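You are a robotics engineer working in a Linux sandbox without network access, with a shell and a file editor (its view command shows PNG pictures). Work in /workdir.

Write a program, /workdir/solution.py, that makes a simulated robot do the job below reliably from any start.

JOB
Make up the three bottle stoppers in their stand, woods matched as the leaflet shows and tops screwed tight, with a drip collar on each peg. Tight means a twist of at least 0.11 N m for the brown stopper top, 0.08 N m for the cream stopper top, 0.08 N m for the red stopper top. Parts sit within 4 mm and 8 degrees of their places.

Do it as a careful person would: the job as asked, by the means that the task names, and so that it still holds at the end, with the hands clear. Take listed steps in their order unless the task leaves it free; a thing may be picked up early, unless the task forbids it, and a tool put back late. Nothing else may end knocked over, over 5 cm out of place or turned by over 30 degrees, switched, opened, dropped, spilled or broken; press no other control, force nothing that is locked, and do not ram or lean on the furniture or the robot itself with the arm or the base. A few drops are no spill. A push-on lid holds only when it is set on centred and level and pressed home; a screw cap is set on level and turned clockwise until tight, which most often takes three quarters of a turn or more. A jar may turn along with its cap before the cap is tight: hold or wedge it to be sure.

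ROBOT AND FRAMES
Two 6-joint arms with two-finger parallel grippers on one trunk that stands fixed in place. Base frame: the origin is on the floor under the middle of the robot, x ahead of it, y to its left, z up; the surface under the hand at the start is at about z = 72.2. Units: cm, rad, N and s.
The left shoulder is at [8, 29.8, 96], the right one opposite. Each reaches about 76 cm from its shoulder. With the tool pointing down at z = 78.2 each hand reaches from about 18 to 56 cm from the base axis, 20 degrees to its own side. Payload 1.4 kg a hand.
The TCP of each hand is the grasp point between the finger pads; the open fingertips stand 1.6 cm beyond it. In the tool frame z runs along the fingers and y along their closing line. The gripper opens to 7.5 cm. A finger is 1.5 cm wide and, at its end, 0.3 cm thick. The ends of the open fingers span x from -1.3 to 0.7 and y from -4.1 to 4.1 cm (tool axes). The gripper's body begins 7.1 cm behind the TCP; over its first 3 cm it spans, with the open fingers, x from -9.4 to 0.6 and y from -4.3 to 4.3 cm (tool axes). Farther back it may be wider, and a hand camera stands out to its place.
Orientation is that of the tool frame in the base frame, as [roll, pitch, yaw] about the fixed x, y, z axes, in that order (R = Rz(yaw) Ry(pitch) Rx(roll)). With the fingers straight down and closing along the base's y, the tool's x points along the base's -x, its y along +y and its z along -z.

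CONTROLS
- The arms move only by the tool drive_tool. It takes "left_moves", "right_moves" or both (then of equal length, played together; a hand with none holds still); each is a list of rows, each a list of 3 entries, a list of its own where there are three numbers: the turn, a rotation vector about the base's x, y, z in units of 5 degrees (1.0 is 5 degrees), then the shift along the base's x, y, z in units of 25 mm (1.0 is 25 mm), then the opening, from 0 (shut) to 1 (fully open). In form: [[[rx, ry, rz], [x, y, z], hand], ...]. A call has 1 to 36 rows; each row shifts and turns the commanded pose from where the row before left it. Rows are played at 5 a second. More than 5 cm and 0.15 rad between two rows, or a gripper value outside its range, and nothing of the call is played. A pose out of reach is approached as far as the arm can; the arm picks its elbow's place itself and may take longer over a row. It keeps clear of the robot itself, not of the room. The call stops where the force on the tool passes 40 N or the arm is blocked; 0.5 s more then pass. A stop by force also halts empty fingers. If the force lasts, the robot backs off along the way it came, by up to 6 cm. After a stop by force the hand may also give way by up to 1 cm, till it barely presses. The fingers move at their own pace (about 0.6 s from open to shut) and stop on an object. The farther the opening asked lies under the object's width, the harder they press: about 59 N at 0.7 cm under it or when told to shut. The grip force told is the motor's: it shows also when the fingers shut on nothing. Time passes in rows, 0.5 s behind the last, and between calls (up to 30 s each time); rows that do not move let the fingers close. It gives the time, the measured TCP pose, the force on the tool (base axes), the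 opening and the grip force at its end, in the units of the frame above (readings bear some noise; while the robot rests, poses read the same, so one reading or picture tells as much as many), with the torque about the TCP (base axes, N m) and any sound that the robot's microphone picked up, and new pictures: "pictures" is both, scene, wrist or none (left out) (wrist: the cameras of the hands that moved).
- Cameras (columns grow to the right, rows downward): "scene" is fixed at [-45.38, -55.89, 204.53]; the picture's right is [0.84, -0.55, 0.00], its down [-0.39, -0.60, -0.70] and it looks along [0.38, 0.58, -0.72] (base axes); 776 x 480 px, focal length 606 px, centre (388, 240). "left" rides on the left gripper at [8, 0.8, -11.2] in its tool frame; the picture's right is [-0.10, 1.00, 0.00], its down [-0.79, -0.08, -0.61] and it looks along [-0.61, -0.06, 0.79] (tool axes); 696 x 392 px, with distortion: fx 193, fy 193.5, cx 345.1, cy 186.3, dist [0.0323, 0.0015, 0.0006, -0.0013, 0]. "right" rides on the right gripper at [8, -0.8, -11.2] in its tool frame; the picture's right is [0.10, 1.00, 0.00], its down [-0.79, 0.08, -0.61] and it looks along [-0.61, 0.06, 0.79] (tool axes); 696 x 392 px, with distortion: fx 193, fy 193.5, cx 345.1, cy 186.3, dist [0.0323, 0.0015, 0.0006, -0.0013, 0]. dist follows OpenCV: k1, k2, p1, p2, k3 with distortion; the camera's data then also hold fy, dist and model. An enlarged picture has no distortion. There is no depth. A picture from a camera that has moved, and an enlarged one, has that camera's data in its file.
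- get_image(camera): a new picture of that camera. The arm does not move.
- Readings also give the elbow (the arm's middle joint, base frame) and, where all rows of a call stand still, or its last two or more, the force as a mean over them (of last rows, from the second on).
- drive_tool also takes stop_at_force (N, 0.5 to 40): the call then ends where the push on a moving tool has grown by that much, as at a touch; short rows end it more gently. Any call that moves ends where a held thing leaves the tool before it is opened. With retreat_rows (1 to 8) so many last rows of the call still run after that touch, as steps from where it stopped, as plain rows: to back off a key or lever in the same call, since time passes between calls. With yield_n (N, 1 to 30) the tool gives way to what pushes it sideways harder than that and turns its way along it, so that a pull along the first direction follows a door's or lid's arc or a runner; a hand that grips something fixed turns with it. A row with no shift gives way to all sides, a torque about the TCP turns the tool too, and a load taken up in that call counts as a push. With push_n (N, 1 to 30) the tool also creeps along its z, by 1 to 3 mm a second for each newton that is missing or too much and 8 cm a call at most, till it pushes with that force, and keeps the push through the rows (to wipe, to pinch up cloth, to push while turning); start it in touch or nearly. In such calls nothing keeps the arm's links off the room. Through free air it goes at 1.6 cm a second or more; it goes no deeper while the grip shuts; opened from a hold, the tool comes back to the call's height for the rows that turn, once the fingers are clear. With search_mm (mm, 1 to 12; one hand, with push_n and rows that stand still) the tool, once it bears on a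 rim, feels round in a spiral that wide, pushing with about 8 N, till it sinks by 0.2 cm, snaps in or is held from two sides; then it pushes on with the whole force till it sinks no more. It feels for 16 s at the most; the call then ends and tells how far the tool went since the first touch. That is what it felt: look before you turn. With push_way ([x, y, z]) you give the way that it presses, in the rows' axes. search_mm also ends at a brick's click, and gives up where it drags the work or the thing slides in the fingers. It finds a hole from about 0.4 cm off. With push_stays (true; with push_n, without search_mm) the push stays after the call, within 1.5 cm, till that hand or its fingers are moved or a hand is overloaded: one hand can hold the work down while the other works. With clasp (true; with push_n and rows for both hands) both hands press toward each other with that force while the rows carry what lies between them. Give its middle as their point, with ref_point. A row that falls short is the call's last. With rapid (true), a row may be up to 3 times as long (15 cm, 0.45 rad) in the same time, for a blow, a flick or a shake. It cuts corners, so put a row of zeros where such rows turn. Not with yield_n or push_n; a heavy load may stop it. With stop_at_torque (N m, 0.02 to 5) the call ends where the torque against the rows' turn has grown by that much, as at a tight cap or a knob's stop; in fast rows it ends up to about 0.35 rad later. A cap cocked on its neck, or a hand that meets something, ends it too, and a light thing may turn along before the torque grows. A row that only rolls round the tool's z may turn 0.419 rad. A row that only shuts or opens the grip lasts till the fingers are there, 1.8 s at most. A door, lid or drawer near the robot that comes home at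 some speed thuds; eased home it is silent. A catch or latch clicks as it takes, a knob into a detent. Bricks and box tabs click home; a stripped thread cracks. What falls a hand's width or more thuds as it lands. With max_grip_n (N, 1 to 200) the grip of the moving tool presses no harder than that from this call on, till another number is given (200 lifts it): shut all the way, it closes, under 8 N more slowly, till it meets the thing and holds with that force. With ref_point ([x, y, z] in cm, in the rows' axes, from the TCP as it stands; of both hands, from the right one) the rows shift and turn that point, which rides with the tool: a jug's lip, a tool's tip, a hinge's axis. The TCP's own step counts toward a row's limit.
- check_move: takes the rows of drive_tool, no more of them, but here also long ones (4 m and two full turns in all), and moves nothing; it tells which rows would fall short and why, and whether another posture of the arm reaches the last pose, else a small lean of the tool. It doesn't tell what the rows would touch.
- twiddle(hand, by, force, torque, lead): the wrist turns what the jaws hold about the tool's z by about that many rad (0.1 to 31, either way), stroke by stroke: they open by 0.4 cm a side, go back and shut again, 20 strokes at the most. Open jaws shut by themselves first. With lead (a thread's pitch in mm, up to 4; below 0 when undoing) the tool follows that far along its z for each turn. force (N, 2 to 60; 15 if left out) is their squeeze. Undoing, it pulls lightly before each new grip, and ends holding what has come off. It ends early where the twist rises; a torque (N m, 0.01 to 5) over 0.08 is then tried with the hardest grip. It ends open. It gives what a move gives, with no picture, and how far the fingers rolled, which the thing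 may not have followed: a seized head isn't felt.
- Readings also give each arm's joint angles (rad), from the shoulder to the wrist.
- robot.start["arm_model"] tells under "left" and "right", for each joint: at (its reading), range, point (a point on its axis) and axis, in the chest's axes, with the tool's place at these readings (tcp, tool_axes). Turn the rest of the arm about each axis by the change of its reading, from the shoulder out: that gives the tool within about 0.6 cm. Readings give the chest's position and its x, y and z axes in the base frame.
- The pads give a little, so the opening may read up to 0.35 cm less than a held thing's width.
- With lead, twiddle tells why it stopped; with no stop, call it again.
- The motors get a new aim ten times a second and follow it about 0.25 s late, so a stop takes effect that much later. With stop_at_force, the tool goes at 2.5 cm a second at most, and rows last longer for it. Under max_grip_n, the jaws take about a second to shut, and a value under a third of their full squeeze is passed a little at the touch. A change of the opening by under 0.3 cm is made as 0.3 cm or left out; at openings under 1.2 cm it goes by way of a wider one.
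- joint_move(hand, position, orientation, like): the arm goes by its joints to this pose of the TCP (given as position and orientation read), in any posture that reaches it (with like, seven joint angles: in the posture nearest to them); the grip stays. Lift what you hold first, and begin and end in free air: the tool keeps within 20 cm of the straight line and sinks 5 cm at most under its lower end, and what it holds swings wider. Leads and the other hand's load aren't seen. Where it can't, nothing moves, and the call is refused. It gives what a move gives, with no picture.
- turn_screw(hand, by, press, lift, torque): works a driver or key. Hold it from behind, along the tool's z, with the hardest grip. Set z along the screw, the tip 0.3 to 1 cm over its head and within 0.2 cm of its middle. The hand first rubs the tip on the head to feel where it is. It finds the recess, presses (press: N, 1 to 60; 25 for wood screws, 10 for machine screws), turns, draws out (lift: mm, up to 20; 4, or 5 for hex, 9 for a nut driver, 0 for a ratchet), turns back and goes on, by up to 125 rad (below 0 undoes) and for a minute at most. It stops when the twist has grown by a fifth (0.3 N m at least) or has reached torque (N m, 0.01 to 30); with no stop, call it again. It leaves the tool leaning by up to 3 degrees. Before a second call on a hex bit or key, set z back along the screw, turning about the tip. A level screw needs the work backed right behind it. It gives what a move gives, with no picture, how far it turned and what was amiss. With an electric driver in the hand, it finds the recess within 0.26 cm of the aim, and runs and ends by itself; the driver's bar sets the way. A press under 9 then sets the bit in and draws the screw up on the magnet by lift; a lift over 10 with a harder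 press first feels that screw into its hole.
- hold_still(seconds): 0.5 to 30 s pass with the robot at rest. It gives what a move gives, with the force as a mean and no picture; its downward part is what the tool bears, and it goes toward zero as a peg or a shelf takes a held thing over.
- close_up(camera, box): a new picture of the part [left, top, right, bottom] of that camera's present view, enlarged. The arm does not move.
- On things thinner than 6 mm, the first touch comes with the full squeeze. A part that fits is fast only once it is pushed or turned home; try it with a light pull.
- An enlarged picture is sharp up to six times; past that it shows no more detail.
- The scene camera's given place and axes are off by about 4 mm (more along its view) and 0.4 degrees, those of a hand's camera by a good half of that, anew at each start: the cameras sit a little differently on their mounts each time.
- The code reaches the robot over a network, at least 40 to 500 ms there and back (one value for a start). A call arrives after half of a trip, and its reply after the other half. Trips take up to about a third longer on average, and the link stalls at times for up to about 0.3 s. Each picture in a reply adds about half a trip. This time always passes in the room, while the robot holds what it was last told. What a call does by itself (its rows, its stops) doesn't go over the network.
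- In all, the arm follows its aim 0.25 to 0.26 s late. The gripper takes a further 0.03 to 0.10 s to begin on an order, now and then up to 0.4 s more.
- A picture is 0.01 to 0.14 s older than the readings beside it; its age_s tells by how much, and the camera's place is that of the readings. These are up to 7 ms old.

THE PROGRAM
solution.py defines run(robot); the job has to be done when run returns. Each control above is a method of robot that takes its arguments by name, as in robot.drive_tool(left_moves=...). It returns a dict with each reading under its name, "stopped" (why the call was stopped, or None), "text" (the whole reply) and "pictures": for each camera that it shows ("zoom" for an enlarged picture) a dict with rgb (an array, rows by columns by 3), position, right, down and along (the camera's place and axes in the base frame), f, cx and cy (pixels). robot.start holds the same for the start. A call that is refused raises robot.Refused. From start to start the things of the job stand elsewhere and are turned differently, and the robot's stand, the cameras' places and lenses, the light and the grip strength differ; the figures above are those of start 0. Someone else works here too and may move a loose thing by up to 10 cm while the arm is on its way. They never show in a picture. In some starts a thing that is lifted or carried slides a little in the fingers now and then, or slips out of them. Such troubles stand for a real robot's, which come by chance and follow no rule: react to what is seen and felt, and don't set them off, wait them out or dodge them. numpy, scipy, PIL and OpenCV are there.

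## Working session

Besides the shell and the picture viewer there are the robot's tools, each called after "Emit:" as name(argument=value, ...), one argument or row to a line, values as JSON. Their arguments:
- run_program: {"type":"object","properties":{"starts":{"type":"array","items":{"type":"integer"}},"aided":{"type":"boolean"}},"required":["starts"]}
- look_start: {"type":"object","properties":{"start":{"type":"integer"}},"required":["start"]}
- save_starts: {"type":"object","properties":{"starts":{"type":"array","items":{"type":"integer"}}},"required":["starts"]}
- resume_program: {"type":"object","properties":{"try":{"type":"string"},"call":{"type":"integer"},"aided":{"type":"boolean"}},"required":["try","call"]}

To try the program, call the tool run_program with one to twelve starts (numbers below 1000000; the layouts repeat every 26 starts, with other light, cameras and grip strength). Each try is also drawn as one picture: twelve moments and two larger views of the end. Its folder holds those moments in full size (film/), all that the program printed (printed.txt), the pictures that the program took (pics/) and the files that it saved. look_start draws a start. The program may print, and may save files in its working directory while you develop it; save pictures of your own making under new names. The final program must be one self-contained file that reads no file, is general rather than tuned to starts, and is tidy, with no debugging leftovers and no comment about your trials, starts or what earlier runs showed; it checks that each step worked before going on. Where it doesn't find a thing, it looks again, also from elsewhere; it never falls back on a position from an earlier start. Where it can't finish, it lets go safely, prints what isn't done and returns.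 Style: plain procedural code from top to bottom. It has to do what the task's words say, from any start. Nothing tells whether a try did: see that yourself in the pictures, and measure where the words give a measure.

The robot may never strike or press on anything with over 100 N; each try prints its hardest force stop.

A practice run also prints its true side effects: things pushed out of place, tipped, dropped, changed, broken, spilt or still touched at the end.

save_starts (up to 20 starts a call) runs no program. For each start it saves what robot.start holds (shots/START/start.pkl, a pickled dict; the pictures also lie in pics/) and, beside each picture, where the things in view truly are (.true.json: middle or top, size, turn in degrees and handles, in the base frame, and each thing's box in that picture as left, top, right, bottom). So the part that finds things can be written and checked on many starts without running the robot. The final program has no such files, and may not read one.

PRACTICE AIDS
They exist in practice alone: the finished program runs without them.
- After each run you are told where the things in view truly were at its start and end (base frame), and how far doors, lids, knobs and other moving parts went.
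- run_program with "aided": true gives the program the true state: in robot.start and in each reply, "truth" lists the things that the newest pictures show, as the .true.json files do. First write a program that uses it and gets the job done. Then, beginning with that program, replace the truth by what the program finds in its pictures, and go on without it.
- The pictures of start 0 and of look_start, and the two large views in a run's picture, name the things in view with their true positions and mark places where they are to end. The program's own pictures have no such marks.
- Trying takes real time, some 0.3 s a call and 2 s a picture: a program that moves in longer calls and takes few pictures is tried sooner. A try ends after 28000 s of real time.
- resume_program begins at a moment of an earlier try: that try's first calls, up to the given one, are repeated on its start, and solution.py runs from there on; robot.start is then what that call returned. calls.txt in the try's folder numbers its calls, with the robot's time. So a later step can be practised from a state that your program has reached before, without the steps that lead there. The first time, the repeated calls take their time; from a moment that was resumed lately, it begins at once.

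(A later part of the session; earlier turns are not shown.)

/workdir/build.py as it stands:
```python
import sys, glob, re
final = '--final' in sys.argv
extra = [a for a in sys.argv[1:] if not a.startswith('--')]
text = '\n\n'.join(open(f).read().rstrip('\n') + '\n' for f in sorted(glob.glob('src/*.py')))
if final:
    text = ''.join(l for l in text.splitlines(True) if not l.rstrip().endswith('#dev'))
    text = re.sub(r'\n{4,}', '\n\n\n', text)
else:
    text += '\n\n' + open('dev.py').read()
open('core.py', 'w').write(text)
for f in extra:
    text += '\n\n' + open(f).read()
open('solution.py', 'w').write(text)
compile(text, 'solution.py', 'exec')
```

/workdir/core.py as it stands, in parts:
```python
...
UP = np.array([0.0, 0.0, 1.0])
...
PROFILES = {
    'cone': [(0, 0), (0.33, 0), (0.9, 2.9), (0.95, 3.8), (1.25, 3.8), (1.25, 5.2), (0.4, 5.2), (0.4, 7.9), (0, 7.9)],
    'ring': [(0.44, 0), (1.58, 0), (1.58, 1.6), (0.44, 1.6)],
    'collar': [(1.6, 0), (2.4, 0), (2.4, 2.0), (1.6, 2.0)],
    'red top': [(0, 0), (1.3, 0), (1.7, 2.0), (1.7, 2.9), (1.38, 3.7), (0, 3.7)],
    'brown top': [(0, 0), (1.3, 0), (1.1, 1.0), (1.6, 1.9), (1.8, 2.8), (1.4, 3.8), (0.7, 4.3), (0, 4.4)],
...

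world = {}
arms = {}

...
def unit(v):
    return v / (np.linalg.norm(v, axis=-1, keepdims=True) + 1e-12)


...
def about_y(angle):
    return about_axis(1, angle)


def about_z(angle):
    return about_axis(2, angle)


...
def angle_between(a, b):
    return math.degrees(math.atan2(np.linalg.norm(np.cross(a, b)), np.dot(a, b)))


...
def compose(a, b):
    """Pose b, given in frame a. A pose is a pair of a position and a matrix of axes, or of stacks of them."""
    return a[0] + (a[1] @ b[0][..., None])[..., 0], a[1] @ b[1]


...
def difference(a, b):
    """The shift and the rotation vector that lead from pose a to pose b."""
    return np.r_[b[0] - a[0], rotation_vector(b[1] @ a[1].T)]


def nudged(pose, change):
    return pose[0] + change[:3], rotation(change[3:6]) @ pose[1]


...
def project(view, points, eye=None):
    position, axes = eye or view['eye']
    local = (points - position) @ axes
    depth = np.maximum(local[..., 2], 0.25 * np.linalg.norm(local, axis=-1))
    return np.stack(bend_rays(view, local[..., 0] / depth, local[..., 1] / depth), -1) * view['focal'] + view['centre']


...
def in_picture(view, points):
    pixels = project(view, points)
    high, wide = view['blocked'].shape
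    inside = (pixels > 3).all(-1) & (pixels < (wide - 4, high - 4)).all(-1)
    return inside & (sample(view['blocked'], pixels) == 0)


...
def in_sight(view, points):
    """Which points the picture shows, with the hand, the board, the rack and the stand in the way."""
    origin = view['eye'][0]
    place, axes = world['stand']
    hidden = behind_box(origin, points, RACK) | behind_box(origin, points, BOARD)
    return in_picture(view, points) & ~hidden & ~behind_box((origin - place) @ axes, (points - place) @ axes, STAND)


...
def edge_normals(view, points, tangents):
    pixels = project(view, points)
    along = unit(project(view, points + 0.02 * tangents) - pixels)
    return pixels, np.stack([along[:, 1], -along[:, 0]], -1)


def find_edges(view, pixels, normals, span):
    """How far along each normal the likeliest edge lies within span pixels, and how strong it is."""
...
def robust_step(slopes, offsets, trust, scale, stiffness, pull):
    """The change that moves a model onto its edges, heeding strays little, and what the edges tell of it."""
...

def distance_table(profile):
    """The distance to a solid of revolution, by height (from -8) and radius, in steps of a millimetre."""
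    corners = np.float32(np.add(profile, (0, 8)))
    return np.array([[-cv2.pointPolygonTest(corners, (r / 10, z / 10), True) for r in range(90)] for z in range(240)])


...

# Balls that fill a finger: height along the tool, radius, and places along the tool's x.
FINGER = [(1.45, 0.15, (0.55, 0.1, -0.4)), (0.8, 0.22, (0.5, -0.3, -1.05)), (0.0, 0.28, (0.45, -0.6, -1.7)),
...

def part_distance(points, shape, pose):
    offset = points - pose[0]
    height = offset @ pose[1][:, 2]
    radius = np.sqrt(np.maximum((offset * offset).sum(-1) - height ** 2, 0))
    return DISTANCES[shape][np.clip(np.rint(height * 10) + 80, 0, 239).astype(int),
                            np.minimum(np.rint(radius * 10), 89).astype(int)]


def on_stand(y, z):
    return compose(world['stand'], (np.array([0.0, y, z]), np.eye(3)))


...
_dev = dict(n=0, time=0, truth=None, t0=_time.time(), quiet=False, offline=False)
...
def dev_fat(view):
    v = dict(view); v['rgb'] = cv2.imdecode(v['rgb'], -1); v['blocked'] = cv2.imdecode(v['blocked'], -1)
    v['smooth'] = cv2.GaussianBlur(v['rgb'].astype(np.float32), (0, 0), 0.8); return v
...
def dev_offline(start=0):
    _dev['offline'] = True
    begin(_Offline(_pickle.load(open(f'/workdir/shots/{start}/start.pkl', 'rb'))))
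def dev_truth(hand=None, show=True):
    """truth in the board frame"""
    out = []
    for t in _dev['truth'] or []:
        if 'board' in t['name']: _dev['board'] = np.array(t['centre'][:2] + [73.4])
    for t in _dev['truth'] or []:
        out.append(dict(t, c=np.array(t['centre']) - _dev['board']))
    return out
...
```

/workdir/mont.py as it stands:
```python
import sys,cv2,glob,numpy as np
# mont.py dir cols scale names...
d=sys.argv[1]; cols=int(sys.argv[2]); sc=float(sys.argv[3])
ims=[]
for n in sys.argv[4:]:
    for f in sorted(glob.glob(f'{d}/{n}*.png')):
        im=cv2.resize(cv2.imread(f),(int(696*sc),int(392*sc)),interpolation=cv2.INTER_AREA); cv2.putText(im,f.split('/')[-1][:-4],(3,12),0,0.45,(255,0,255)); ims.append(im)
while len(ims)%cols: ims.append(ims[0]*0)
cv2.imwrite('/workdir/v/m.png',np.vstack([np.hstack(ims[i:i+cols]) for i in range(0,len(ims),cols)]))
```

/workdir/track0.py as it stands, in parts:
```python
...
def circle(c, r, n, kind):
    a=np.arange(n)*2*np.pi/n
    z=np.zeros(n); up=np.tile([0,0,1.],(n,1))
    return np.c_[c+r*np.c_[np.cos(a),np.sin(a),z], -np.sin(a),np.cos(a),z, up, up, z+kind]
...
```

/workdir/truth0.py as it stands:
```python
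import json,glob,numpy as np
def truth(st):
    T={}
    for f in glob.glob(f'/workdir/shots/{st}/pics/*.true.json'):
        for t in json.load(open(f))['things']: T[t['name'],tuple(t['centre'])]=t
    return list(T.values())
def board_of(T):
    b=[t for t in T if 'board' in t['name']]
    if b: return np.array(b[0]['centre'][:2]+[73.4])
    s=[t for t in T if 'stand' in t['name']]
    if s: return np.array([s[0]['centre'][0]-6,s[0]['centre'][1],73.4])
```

View /workdir/v/m.png

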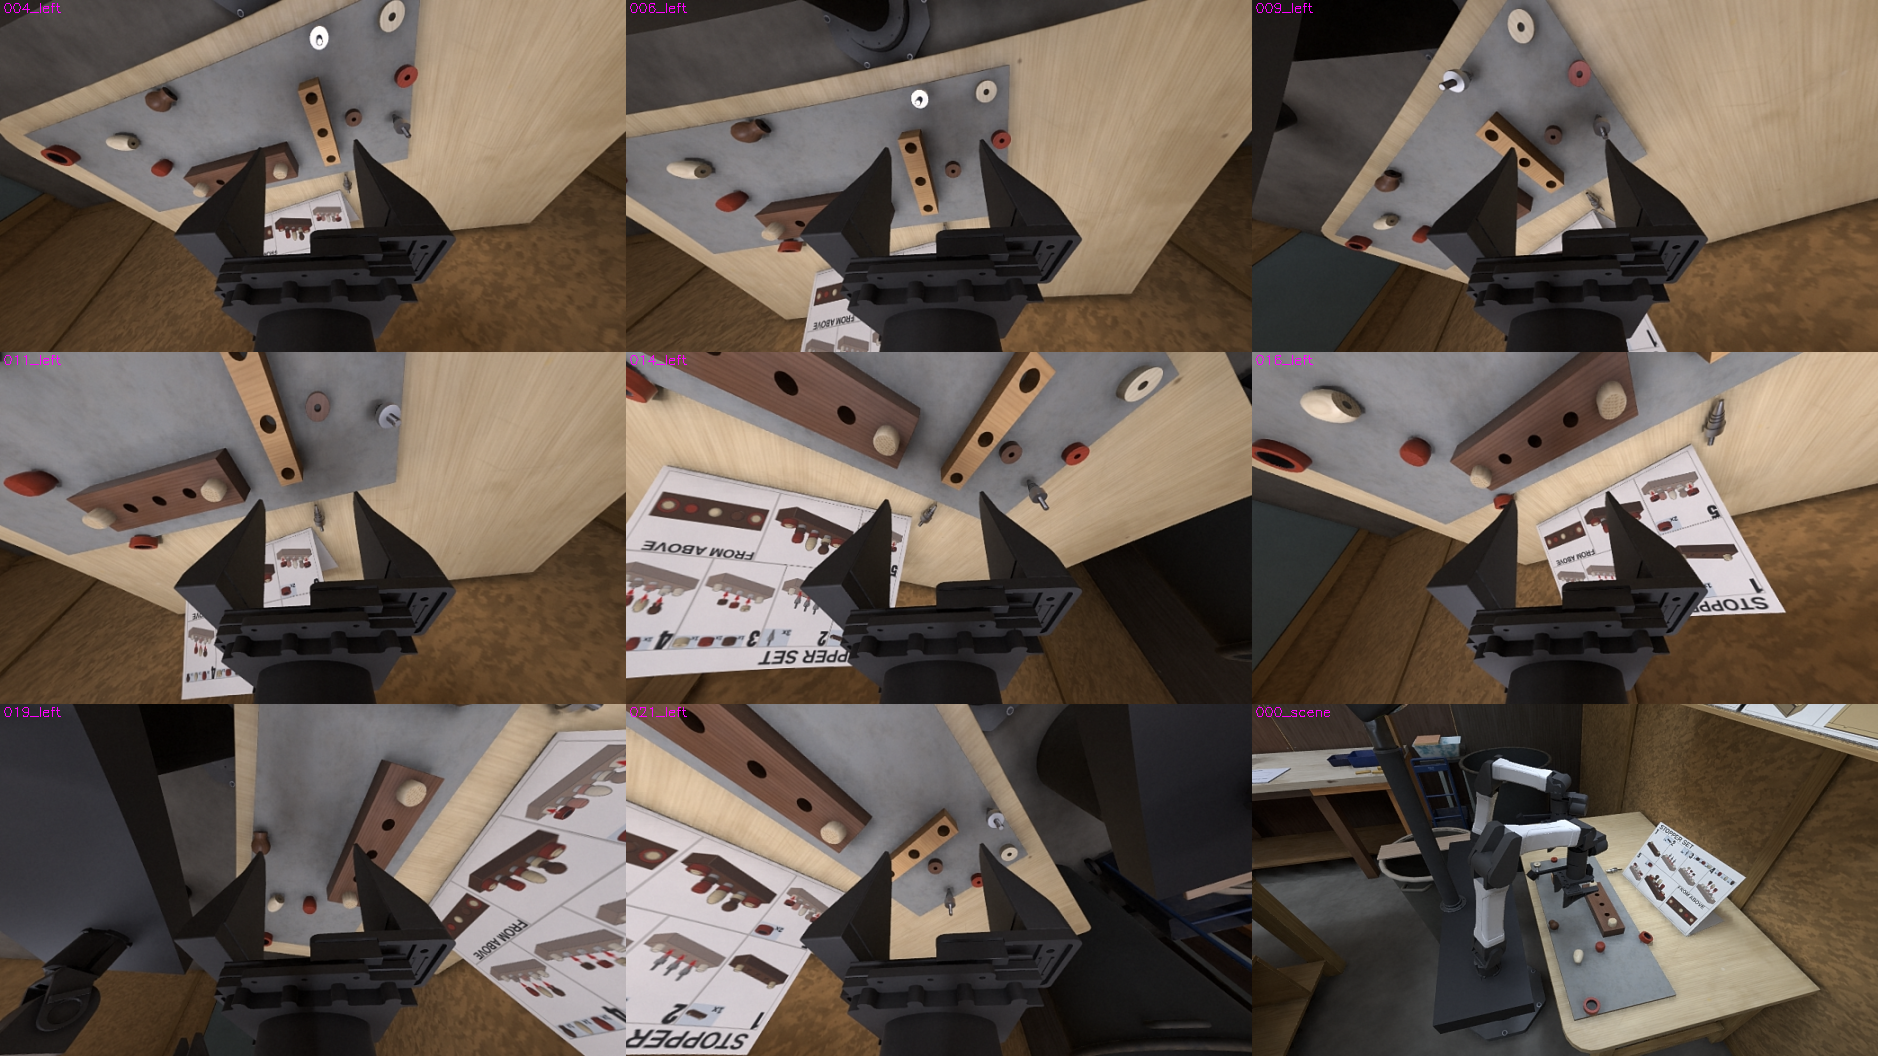

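```bash
cd /workdir; cat > lay.py <<'E'
from truth0 import *
import pickle,glob
def full(st):
    T={ (t['name'],tuple(t['centre'])):t for t in truth(st)}
    for f in glob.glob(f'runs/*_start{st}/survey.pkl'):
        if '007' in f: continue
        for t in pickle.load(open(f,'rb'))['truth']:
            if not any(k[0]==t['name'] and np.linalg.norm(np.array(k[1])-t['centre'])<2.2 for k in T): T[t['name'],tuple(t['centre'])]=t
    return list(T.values())
if __name__=='__main__':
  for st in range(26):
    T=full(st); b=board_of(T)
    s=f'{st} B{b[0]:.1f},{b[1]:.0f} '
    for t in sorted(T,key=lambda t:(t['name'].split()[-1],t['name'])):
        n=t['name'].split(); c=np.array(t['centre'])-b
        if n[-1] in('board','stand'): continue
        k={'cone':'C','ring':n[0][0]+'R','top':n[0][0]+'T','collar':'O','leaflet':'L'}.get(n[-1],t['name'])
        s+=f"{k}({c[0]:.0f},{c[1]:.0f}"+(f",z{c[2]:.1f},t{t['tilt']}" if t['tilt'] and k not in('bT','cT') else '')+(f",y{t['yaw']:.0f}" if k=='L' else '')+') '
    print(s)
E
python lay.py; ls runs/009_start2/pics runs/010_start2/pics runs/005_start5/pics runs/006_start5/pics | grep zoom.png
```

```text
0 B42.5,9 O(-10,-16) O(3,-36) C(12,25) C(-2,27) C(-7,19) L(35,-10,y-95) bR(4,31) cR(2,38) rR(-13,23) bT(19,9) cT(14,-18) rT(-12,-5) 
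1 B47.5,-1 O(-15,-1) O(15,-12) C(1,38) C(13,28) C(-11,21) L(33,4,y-87) bR(-11,27) cR(13,22) rR(10,37) bT(8,-19) cT(-3,7) rT(-13,-29) 
2 B42.5,-1 O(7,-41,z0.8,t27) O(-14,-30) C(-12,24) C(2,38) C(8,34) L(37,2,y-82) bR(1,26) cR(-5,31) rR(15,21) bT(-10,-16) cT(-11,-22) rT(1,-30) 
3 B42.5,-1 O(0,-28) O(12,-31) C(20,20,z0.0,t76) C(11,23) C(8,38) L(32,-13,y-85) bR(-14,34) cR(-12,26) rR(12,30) bT(-8,-21) cT(-8,1) rT(14,-2) 
4 B42.5,-1 O(-15,-20) O(2,-39) C(-2,39) C(-13,31) C(-6,29) bR(16,25) cR(9,34) rR(-12,22) bT(4,-19) cT(-12,-38) rT(12,-25) 
5 B42.5,-1 O(-11,-38) O(-15,-8) C(14,20) C(11,36) C(0,27) bR(14,25) cR(-4,36) rR(-15,36) bT(-7,-2) cT(3,-32) rT(14,-13) 
6 B47.5,-1 O(9,-22) O(-12,-26) C(-14,27) C(8,37) C(-2,32) bR(6,27) cR(16,19) rR(-3,27) bT(-10,-6) cT(-13,-18) rT(-6,5) 
7 B42.5,-1 O(0,-34) O(-5,-2) C(-11,28) C(14,35) C(-13,22) bR(9,38) cR(-8,34) rR(10,27) bT(11,-24) cT(-15,-21) rT(-13,-11) 
8 B47.5,-6 O(-13,-15) O(4,-37) C(-13,33) C(4,39) bR(-14,25) cR(-7,37) rR(9,38) bT(-7,1) cT(-5,-14) rT(-5,-34) 
9 B47.5,-1 O(-8,-4) O(-14,-32) C(-12,20) C(13,23) C(-8,37) bR(-2,34) cR(13,31) rR(4,39) bT(11,-19) cT(-4,-13) rT(-13,-11) 
10 B42.5,-6 O(17,-18,z0.8,t27) O(-10,-38) C(-14,26) C(21,24,z0.0,t90) C(3,37) L(37,3,y-79) bR(0,29) cR(-13,36) rR(-4,38) bT(-14,-4) cT(-9,-20) rT(-1,-18) 
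11 B47.5,4 O(-10,-32) O(-12,-25) C(-14,34) C(14,28) C(-8,37) bR(1,30) cR(-0,38) rR(12,36) bT(11,-19) cT(-7,-6) rT(-14,3) 
12 B47.5,9 O(2,-41,z0.7,t26) O(17,-14,z0.7,t25) C(-1,36) C(9,31) C(12,26) L(33,5,y-94) bR(2,30) cR(-3,26) rR(7,36) bT(2,-29) cT(-9,0) rT(11,-38) 
030_zoom.png
038_zoom.png
045_zoom.png
058_zoom.png
066_zoom.png
073_zoom.png
003_zoom.png
006_zoom.png
008_zoom.png
012_zoom.png
014_zoom.png
017_zoom.png
019_zoom.png
022_zoom.png
048_zoom.png
059_zoom.png
068_zoom.png
077_zoom.png
082_zoom.png
092_zoom.png
101_zoom.png
105_zoom.png
107_zoom.png
115_zoom.png
123_zoom.png
131_zoom.png
146_zoom.png
161_zoom.pngTraceback (most recent call last):
  File "/workdir/lay.py", line 13, in <module>
    s=f'{st} B{b[0]:.1f},{b[1]:.0f} '
               ~^^^
TypeError: 'NoneType' object is not subscriptable
```

```bash
cd /workdir; sed -i 's/T=full(st); b=board_of(T)/T=full(st); b=board_of(T)\n    if b is None or st<13: print(st,len(T)); continue/' lay.py; python lay.py | tail -13; python mont.py runs/009_start2/pics 3 0.9 '*zoom'
```

```text
13 11
14 B47.5,-6 O(-11,-23) O(-16,-12) C(2,34) C(-11,37) C(-7,26) L(36,-2,y-83) plywood offcut(-62,66) bR(-13,25) cR(2,29) rR(11,30) bT(19,4) cT(4,-25) rT(5,-33) 
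15 B47.5,4 O(-16,-23) O(13,-32) C(-14,30) C(17,30) C(13,20) L(33,9,y-80) bR(-9,38) cR(-5,29) rR(-12,26) bT(-10,-12) cT(8,-26) rT(-3,7) 
16 B42.5,4 O(-10,-20) O(14,-24) C(4,29) C(10,26) C(-14,39) bR(-11,34) cR(-13,27) rR(10,35) bT(-12,-37) cT(-13,-7) rT(-12,5) 
17 B47.5,4 O(-17,-19,z0.7,t25) O(8,-38) C(8,27) C(-12,39) C(20,28,z0.0,t76) L(36,6,y-74) bR(7,37) cR(17,19,z0.4,t38) rR(-5,26) bT(-14,-8) cT(7,-24) rT(-8,-40) 
18 B42.5,4 O(14,-8) O(-5,-37) C(16,26) C(7,17,z2.1,t63) C(15,35,z1.2,t70) L(37,-4,y-102) bR(7,29) cR(-13,35) rR(5,34) bT(11,-21) cT(-12,0) rT(-6,-4) 
19 B47.5,-1 O(-7,-39) O(17,-22,z0.7,t25) C(-14,38) C(-12,23) C(9,27) L(36,-0,y-103) bR(18,24,z0.3,t90) cR(-0,37) rR(7,37) bT(6,-26) cT(13,-15) rT(-3,-28) 
20 B42.5,9 O(7,-30) O(-5,-24) C(-10,37) C(-14,30) C(1,39) L(33,2,y-94) bR(15,26) cR(1,28) rR(7,28) bT(11,-21) cT(21,-7) rT(15,-14) 
21 B42.5,-11 O(-10,-40) O(-15,-24) C(-6,33) C(-12,30) C(6,26) bR(3,34) cR(-13,20) rR(15,30) bT(-10,-8) cT(-9,-27) rT(13,-26) 
22 B47.5,4 O(-9,-37) O(-6,-1) C(-15,25) C(1,26) C(1,19) L(35,-2,y-92) bR(-8,28) cR(-0,35) rR(-11,34) bT(-2,-23) cT(-13,-7) rT(25,-25,z0.5,t87) 
23 B47.5,4 O(-16,1) O(16,-29) C(15,24) C(-15,28) C(8,28) L(34,-0,y-109) bR(-8,28) cR(-5,39) rR(0,28) bT(-6,1) cT(4,-39) rT(-4,-42,z0.8,t109) 
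24 B42.5,-1 O(17,-24,z0.8,t27) O(-12,-31) C(1,39) C(-2,26) C(19,29,z0.0,t76) L(34,5,y-106) bR(-8,36) cR(8,29) rR(-13,36) bT(-7,-48) cT(9,-34) rT(-4,-31) 
25 B52.5,-1 O(6,-32) O(-6,-40) C(0,31) C(-12,38) C(11,25) L(35,-4,y-81) plywood offcut(-62,66) bR(-9,28) cR(17,22,z0.4,t36) rR(-1,36) bT(-5,-25) cT(20,-12) rT(-13,-10) 
```

View /workdir/v/m.png

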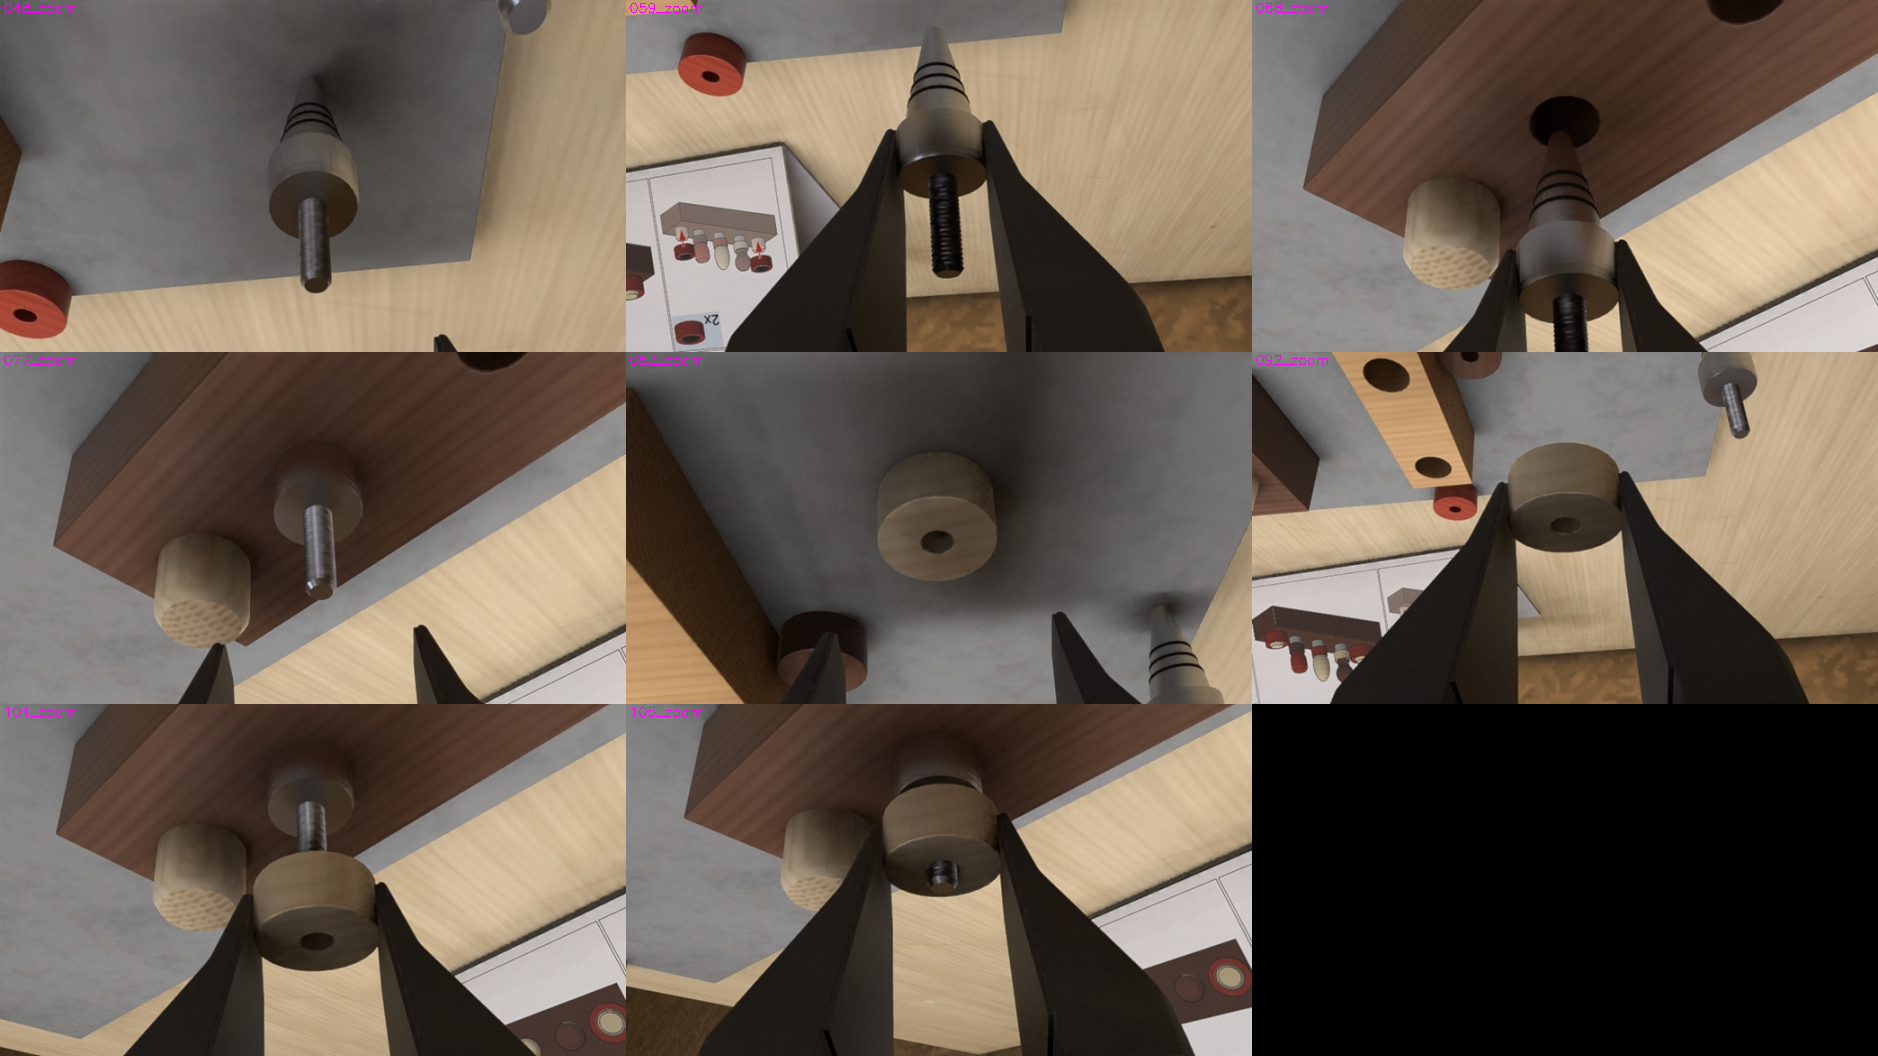

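```bash
cd /workdir; for d in runs/*; do n=$(ls $d/pics 2>/dev/null| grep -c zoom.png); [ $n -gt 0 ] && echo $d $n; done; python mont.py runs/005_start5/pics 3 0.9 '*zoom'; cp v/m.png v/m1.png;  python mont.py runs/006_start5/pics 3 0.9 '*zoom'; ls runs/005_start5 runs/006_start5
```

```text
runs/004_start5 19
runs/005_start16 6
runs/005_start2 6
runs/005_start5 6
runs/006_start5 8
runs/009_start2 8
runs/010_start2 6
runs/011_start2 4
runs/013_start2 3
runs/014_start2 5
runs/015_start2 5
runs/005_start5:
calls.txt
film
film.png
g_left12.png
g_left3.png
g_left8.png
g_right12.png
g_right3.png
g_right8.png
log.pkl
pics
printed.txt
solution.py

runs/006_start5:
calls.txt
film
film.png
log.pkl
pics
printed.txt
solution.py
```

```bash
cd /workdir; python mont.py runs/004_start5/pics 4 0.68 '*zoom'
```

```text
(no output)
```

View /workdir/v/m.png

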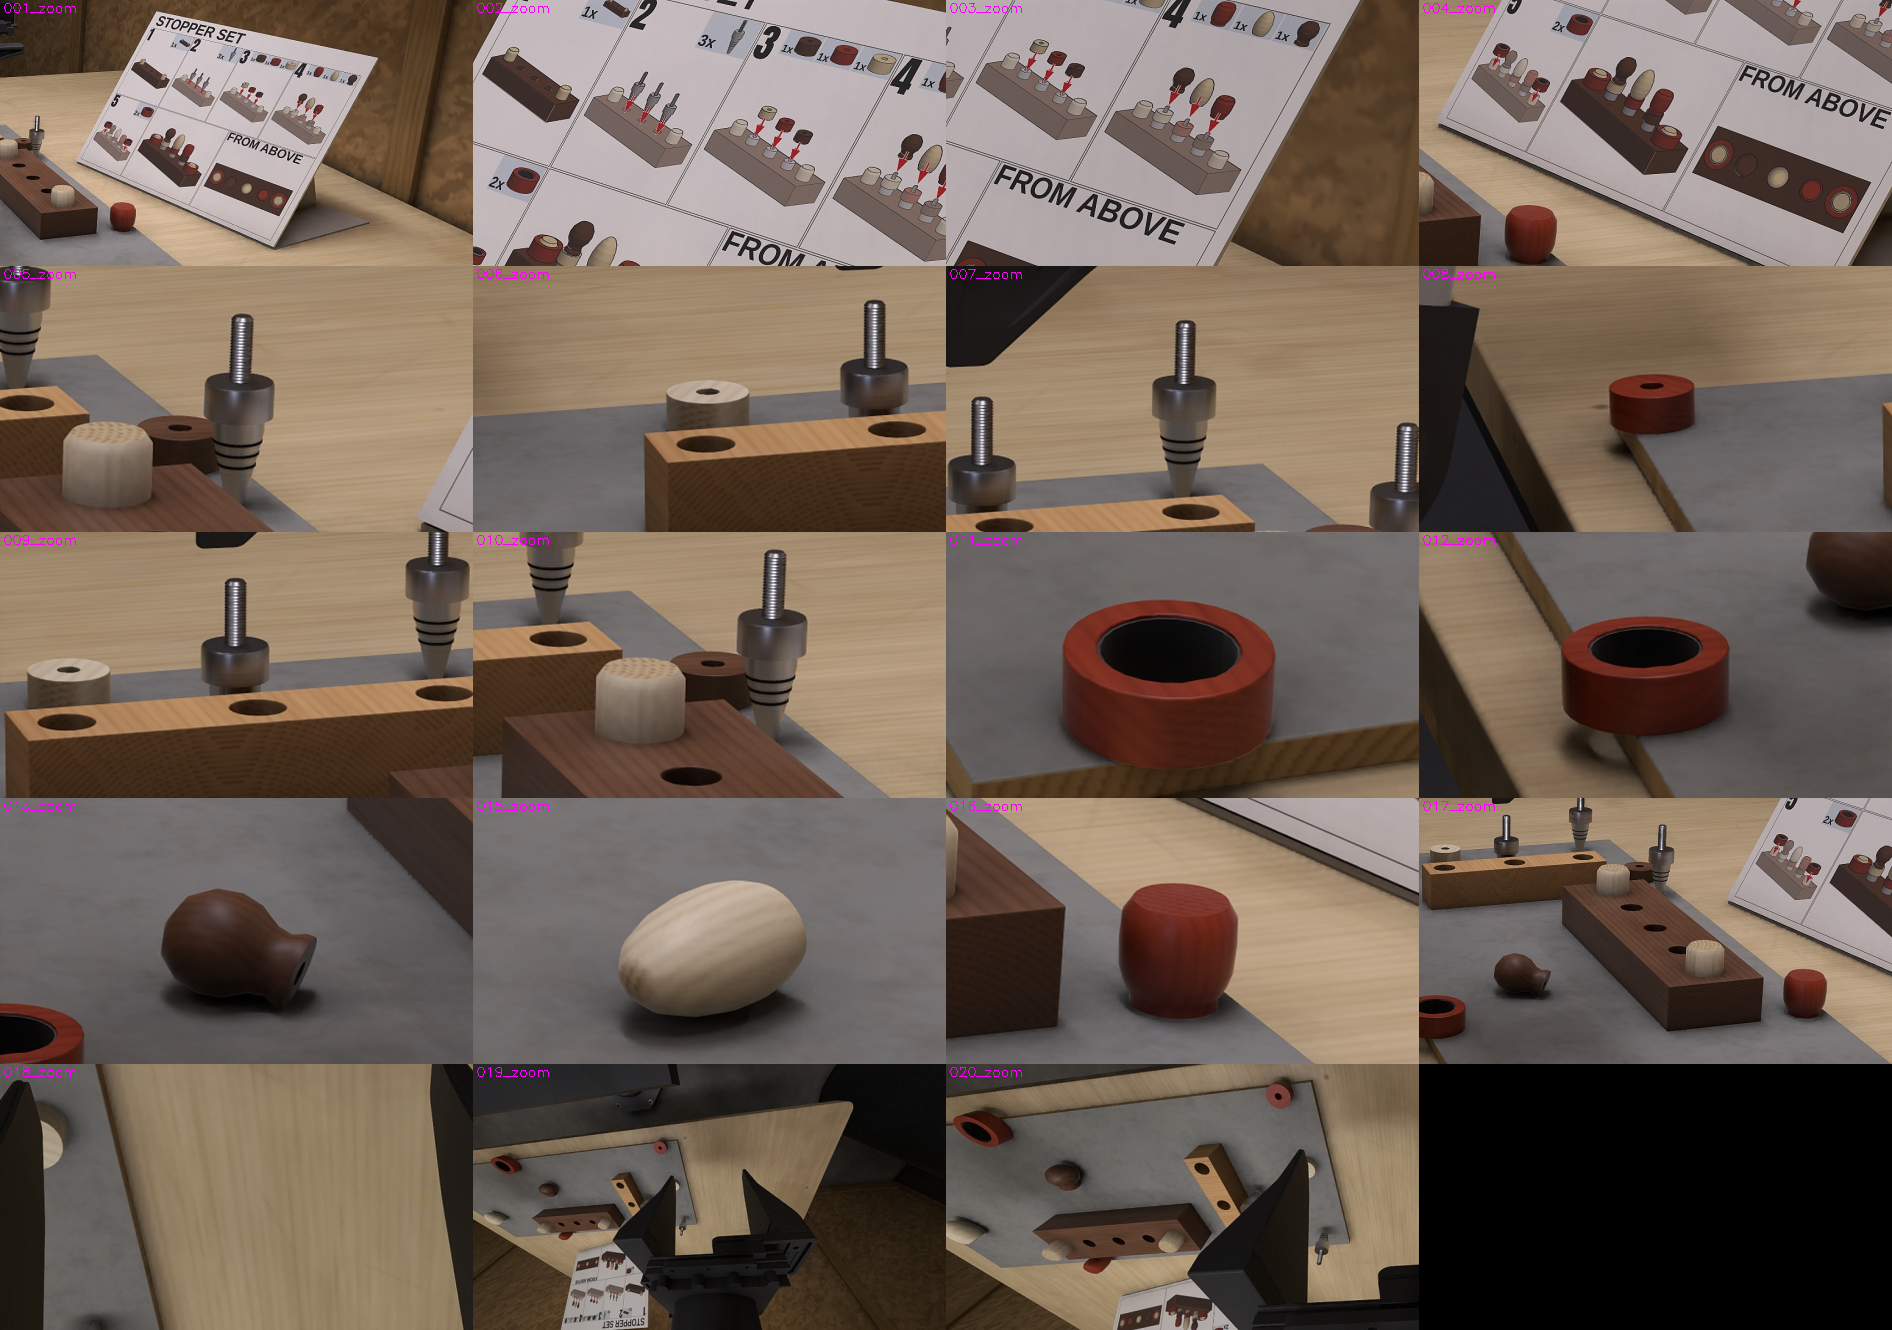

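```bash
cd /workdir; cat > src/c_parts.py <<'E'
# ---------------------------------------------------------------- the look of a part

def distance_table(profile):
    """The distance to a solid of revolution, by height (from -8) and radius, in steps of a millimetre."""
    corners = np.float32(np.add(profile, (0, 8)))
    return np.array([[-cv2.pointPolygonTest(corners, (r / 10, z / 10), True) for r in range(90)] for z in range(240)])


def outline_table(profile, bands):
    """Where a solid may show edges: rows of radius, height and normals along its sides, and round its rims."""
    corners = np.array(profile, float)
    steps = np.roll(corners, -1, 0) - corners
    normals = unit(steps[:, ::-1] * (1, -1))
    sides, rims = [], []
    for corner, step, before, after in zip(corners, steps, np.roll(normals, 1, 0), normals):
        count = round(np.linalg.norm(step) / 0.3) if after[0] > 0.15 else 0
        sides += [(*corner + step * (i + 0.5) / count, *after, way) for i in range(count) for way in (-1, 1)]
        circles = [(corner, before, before @ after < 0.8)] if corner[0] > 0 else []
        circles += [(corner + step * (z - corner[1]) / step[1], after, True) for z in bands if 0 < z - corner[1] < step[1]]
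        for place, normal, sharp in circles:
            count = round(place[0] * 2 * math.pi / 0.33)
            rims += [(*place, *normal, *after, sharp, 2 * math.pi * (i + 0.5) / count) for i in range(count)]
    return np.array(sides), np.array(rims)


DISTANCES = {shape: distance_table(profile) for shape, profile in PROFILES.items()}
OUTLINES = {shape: outline_table(profile, CONE_BANDS if shape == 'cone' else ()) for shape, profile in PROFILES.items()}


def local_distance(points, shape):
    rows = np.clip(np.rint(points[..., 2] * 10) + 80, 0, 239).astype(int)
    return DISTANCES[shape][rows, np.minimum(np.rint(np.hypot(points[..., 0], points[..., 1]) * 10), 89).astype(int)]


def part_distance(points, shape, pose):
    return local_distance((points - pose[0]) @ pose[1], shape)


def length(shape):
    return max(z for _, z in PROFILES[shape])


def middle(shape, pose):
    return pose[0] + pose[1][..., 2] * length(shape) / 2


def round_axis(radius, height, angle):
    return np.stack(np.broadcast_arrays(radius * np.cos(angle), radius * np.sin(angle), height), -1)


def skin(shape):
    """Points all round a part, in its own frame."""
    return np.vstack([round_axis(r, z, np.arange(12) * math.pi / 6) for r, z in PROFILES[shape] if r > 0])


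def outline(shape, pose, origin):
    """The points and tangents of a part's edges as seen from origin, and which of them it does not hide itself."""
    sides, rims = OUTLINES[shape]
    eye = ((origin - pose[0])[..., None, :] @ pose[1])
    far, bearing, high = np.hypot(eye[..., 0], eye[..., 1]) + 1e-6, np.arctan2(eye[..., 1], eye[..., 0]), eye[..., 2]
    r, z, out, up, way = sides.T
    graze = (out * r + up * (z - high)) / (out * far)
    angle = bearing + way * np.arccos(np.clip(graze, -1, 1))
    points, tangents, shown = [round_axis(r, z, angle)], [round_axis(-up, out, angle)], [np.abs(graze) < 1]
    r, z, out, up, next_out, next_up, sharp, angle = rims.T
    one, two = [a * (far * np.cos(angle) - r) + b * (high - z) > 0 for a, b in ((out, up), (next_out, next_up))]
    points.append(round_axis(r, z, bearing + angle))
    tangents.append(round_axis(1, 0, bearing + angle + math.pi / 2))
    shown.append((one != two) | (one & (sharp > 0)))
    points, shown = np.concatenate(points, -2), np.concatenate(shown, -1)
    back = unit(eye - points)
    for step in (0.25, 0.5, 0.9, 1.4, 2.0, 2.7, 3.5, 4.5, 5.5):
        shown &= local_distance(points + step * back, shape) > -0.06
    axes = np.swapaxes(pose[1], -1, -2)
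    return pose[0][..., None, :] + points @ axes, np.concatenate(tangents, -2) @ axes, shown


def hidden_by(others, points, origin):
    """Which points lie behind any of the other things, given as shape and pose."""
    hidden = np.zeros(len(points), bool)
    back = unit(origin - points)
    for shape, pose in others:
        nearest = ((middle(shape, pose) - points) * back).sum(1)
        steps = np.maximum(nearest[:, None] + np.arange(-4, 4.1, 0.4), 0.3)
        hidden |= (part_distance(points[:, None] + steps[..., None] * back[:, None], shape, pose) < 0.03).any(1)
    return hidden


def fit_part(shape, pose, views, doubt, spans=(0.5, 0.35, 0.25, 0.15, 0.15), others=()):
    """Moves a part from an expected pose till its edges fit the pictures, searching so many cm to either side.

    Tells the pose, the share of its edges that was met, and how many edge points could be seen.
    """
    expected, stiffness = pose, np.linalg.inv(doubt)
    lever = length(shape) / 2 * UP
    pose = expected = middle(shape, pose), pose[1]
    share, count = 0.0, 0
    for span in spans:
        rows = []
        for view in views:
            points, tangents, shown = outline(shape, compose(pose, (-lever, np.eye(3))), view['eye'][0])
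            shown &= in_sight(view, points) & ~hidden_by(others, points, view['eye'][0])
            if shown.sum() < 8:
                continue
            points = points[shown]
            pixels, normals = edge_normals(view, points, tangents[shown])
            across = ((project(view, points + 1e-3 * np.eye(3)[:, None]) - pixels) * normals).sum(2).T / 1e-3
            scale = np.linalg.norm(across, axis=1)
            offsets, strength = find_edges(view, pixels, normals, max(span * np.median(scale), 1.5))
            noise = np.hypot(0.4, 0.012 * scale)
            rows.append(np.c_[np.c_[across, np.cross(points - pose[0], across), offsets] / noise[:, None],
                              np.clip(strength / 6 - 0.3, 0, 1), np.maximum(span * scale, 1.5) / noise])
        if not rows:
            break
        rows = np.vstack(rows)
        change, _, rest = robust_step(rows[:, :6], rows[:, 6], 0.3 * rows[:, 7], 0.3 * rows[:, 8], stiffness,
                                      difference(pose, expected))
        pose = nudged(pose, change)
        share, count = (rows[:, 7] * np.exp(-(rest / 2) ** 2)).mean(), len(rows)
    return compose(pose, (-lever, np.eye(3))), share, count
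E
python - <<'E'
import re
s=open('/workdir/src/d_motion.py').read()
a=s.index('def distance_table'); b=s.index('# Balls that fill')
s=s[:a]+s[b:]
a=s.index('def part_distance'); b=s.index('def on_stand')
s=s[:a]+s[b:]
open('/workdir/src/d_motion.py','w').write(s)
s=open('/workdir/src/a_base.py').read()
s=s.replace("\nworld = {}","CONE_BANDS = (1.9, 2.0, 2.4, 2.5, 2.9, 3.0)\n\nworld = {}")
open('/workdir/src/a_base.py','w').write(s)
E
cat >> dev.py <<'E'

def dev_survey(path):
    """load a survey offline"""
    d = _pickle.load(open(path, 'rb')); dev_offline(0); arms.update(d['arms'])
    views = [dev_fat(v) for v in d['views']]
    _dev['truth'] = d['truth']
    return views
def dev_draw(items, views, name='m', size=200, cols=8):
    """items: (shape, pose, label); one row of crops for each"""
    rows = []
    for shape, pose, label in items:
        c = middle(shape, pose); crops = []
        good = [v for v in views if in_picture(v, c[None])[0]]
        good.sort(key=lambda v: np.linalg.norm(v['eye'][0]-c)/v['focal'][0])
        for v in good[:cols]:
            px = project(v, c); rad = (length(shape)/2+1.6)*np.abs(project(v, c+0.1*np.eye(3))-px).max()/0.1
            k = size/2/rad; M = np.array([[k, 0, size/2-k*px[0]], [0, k, size/2-k*px[1]]])
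            im = cv2.warpAffine(v['rgb'], M, (size, size), flags=cv2.INTER_CUBIC)
            P, T, s = outline(shape, pose, v['eye'][0]); s &= in_sight(v, P)
            for p in project(v, P[s]): cv2.circle(im, tuple(np.round((M@np.r_[p, 1])*16).astype(int)), 10 if size < 300 else 16, (0, 255, 0), -1, cv2.LINE_AA, 4)
            crops.append(im)
        crops += [np.zeros((size, size, 3), np.uint8)]*(cols-len(crops))
        row = np.hstack(crops); cv2.putText(row, label, (2, 12), 0, 0.42, (0, 255, 255)); rows.append(row)
    cv2.imwrite(f'/workdir/v/{name}.png', np.vstack(rows)[..., ::-1])
E
python build.py; cat > t1.py <<'E'
from core import *
import sys,time
views=dev_survey(glob_path:=sys.argv[1]+'/survey.pkl')
items=[]
for t in dev_truth():
    n=t['name'].split()
    shape={'cone':'cone','ring':'ring','collar':'collar','top':n[0]+' top'}.get(n[-1])
    if not shape: continue
    best=None
    for h in (range(0,360,45) if t['tilt'] else [0]):
        R=about_z(np.radians(t['yaw']+h))@about_y(np.radians(t['tilt']))
        pose=(t['c']-R[:,2]*length(shape)/2,R)
        near=sorted([v for v in views if in_sight(v,t['c'][None])[0]],key=lambda v:np.linalg.norm(v['eye'][0]-t['c']))[:6]
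        t0=time.time()
        r=fit_part(shape,pose,near,np.diag([.5,.5,.3,.2,.2,.2])**2)
        if best is None or r[1]>best[0][1]: best=(r,h)
    (pose,share,count),h=best
    print(t['name'],h,round(share,2),count,middle(shape,pose)-t['c'],round(angle_between(pose[1][:,2],UP)),t['tilt'],round(time.time()-t0,3))
    items.append((shape,pose,t['name']))
dev_draw(items,views,size=170,cols=6)
E
python t1.py runs/016_start10
```

```text
steel stopper cone 0 0.58 638 [ 0.03 -0.02  0.1 ] 1 0 0.036
cream spacer ring 0 0.69 364 [ 0.    0.05 -0.01] 1 0 0.034
steel stopper cone 90 0.59 710 [-0.12 -0.03  0.16] 92 90 0.035
red spacer ring 0 0.68 358 [0.02 0.01 0.01] 1 0 0.033
steel stopper cone 0 0.57 788 [0.07 0.05 0.03] 0 0 0.042
brown spacer ring 0 0.72 384 [ 0.09  0.02 -0.1 ] 1 0 0.034
wide drip collar 315 0.59 628 [-0.05  0.   -0.01] 29 27 0.037
wide drip collar 0 0.58 669 [-0.02 -0.04 -0.04] 1 0 0.035
brown stopper top 225 0.65 421 [-0.02  0.08  0.02] 70 72 0.031
cream stopper top 270 0.65 375 [0.04 0.02 0.05] 91 90 0.029
red stopper top 0 0.64 419 [ 0.04 -0.01  0.08] 3 0 0.027
```

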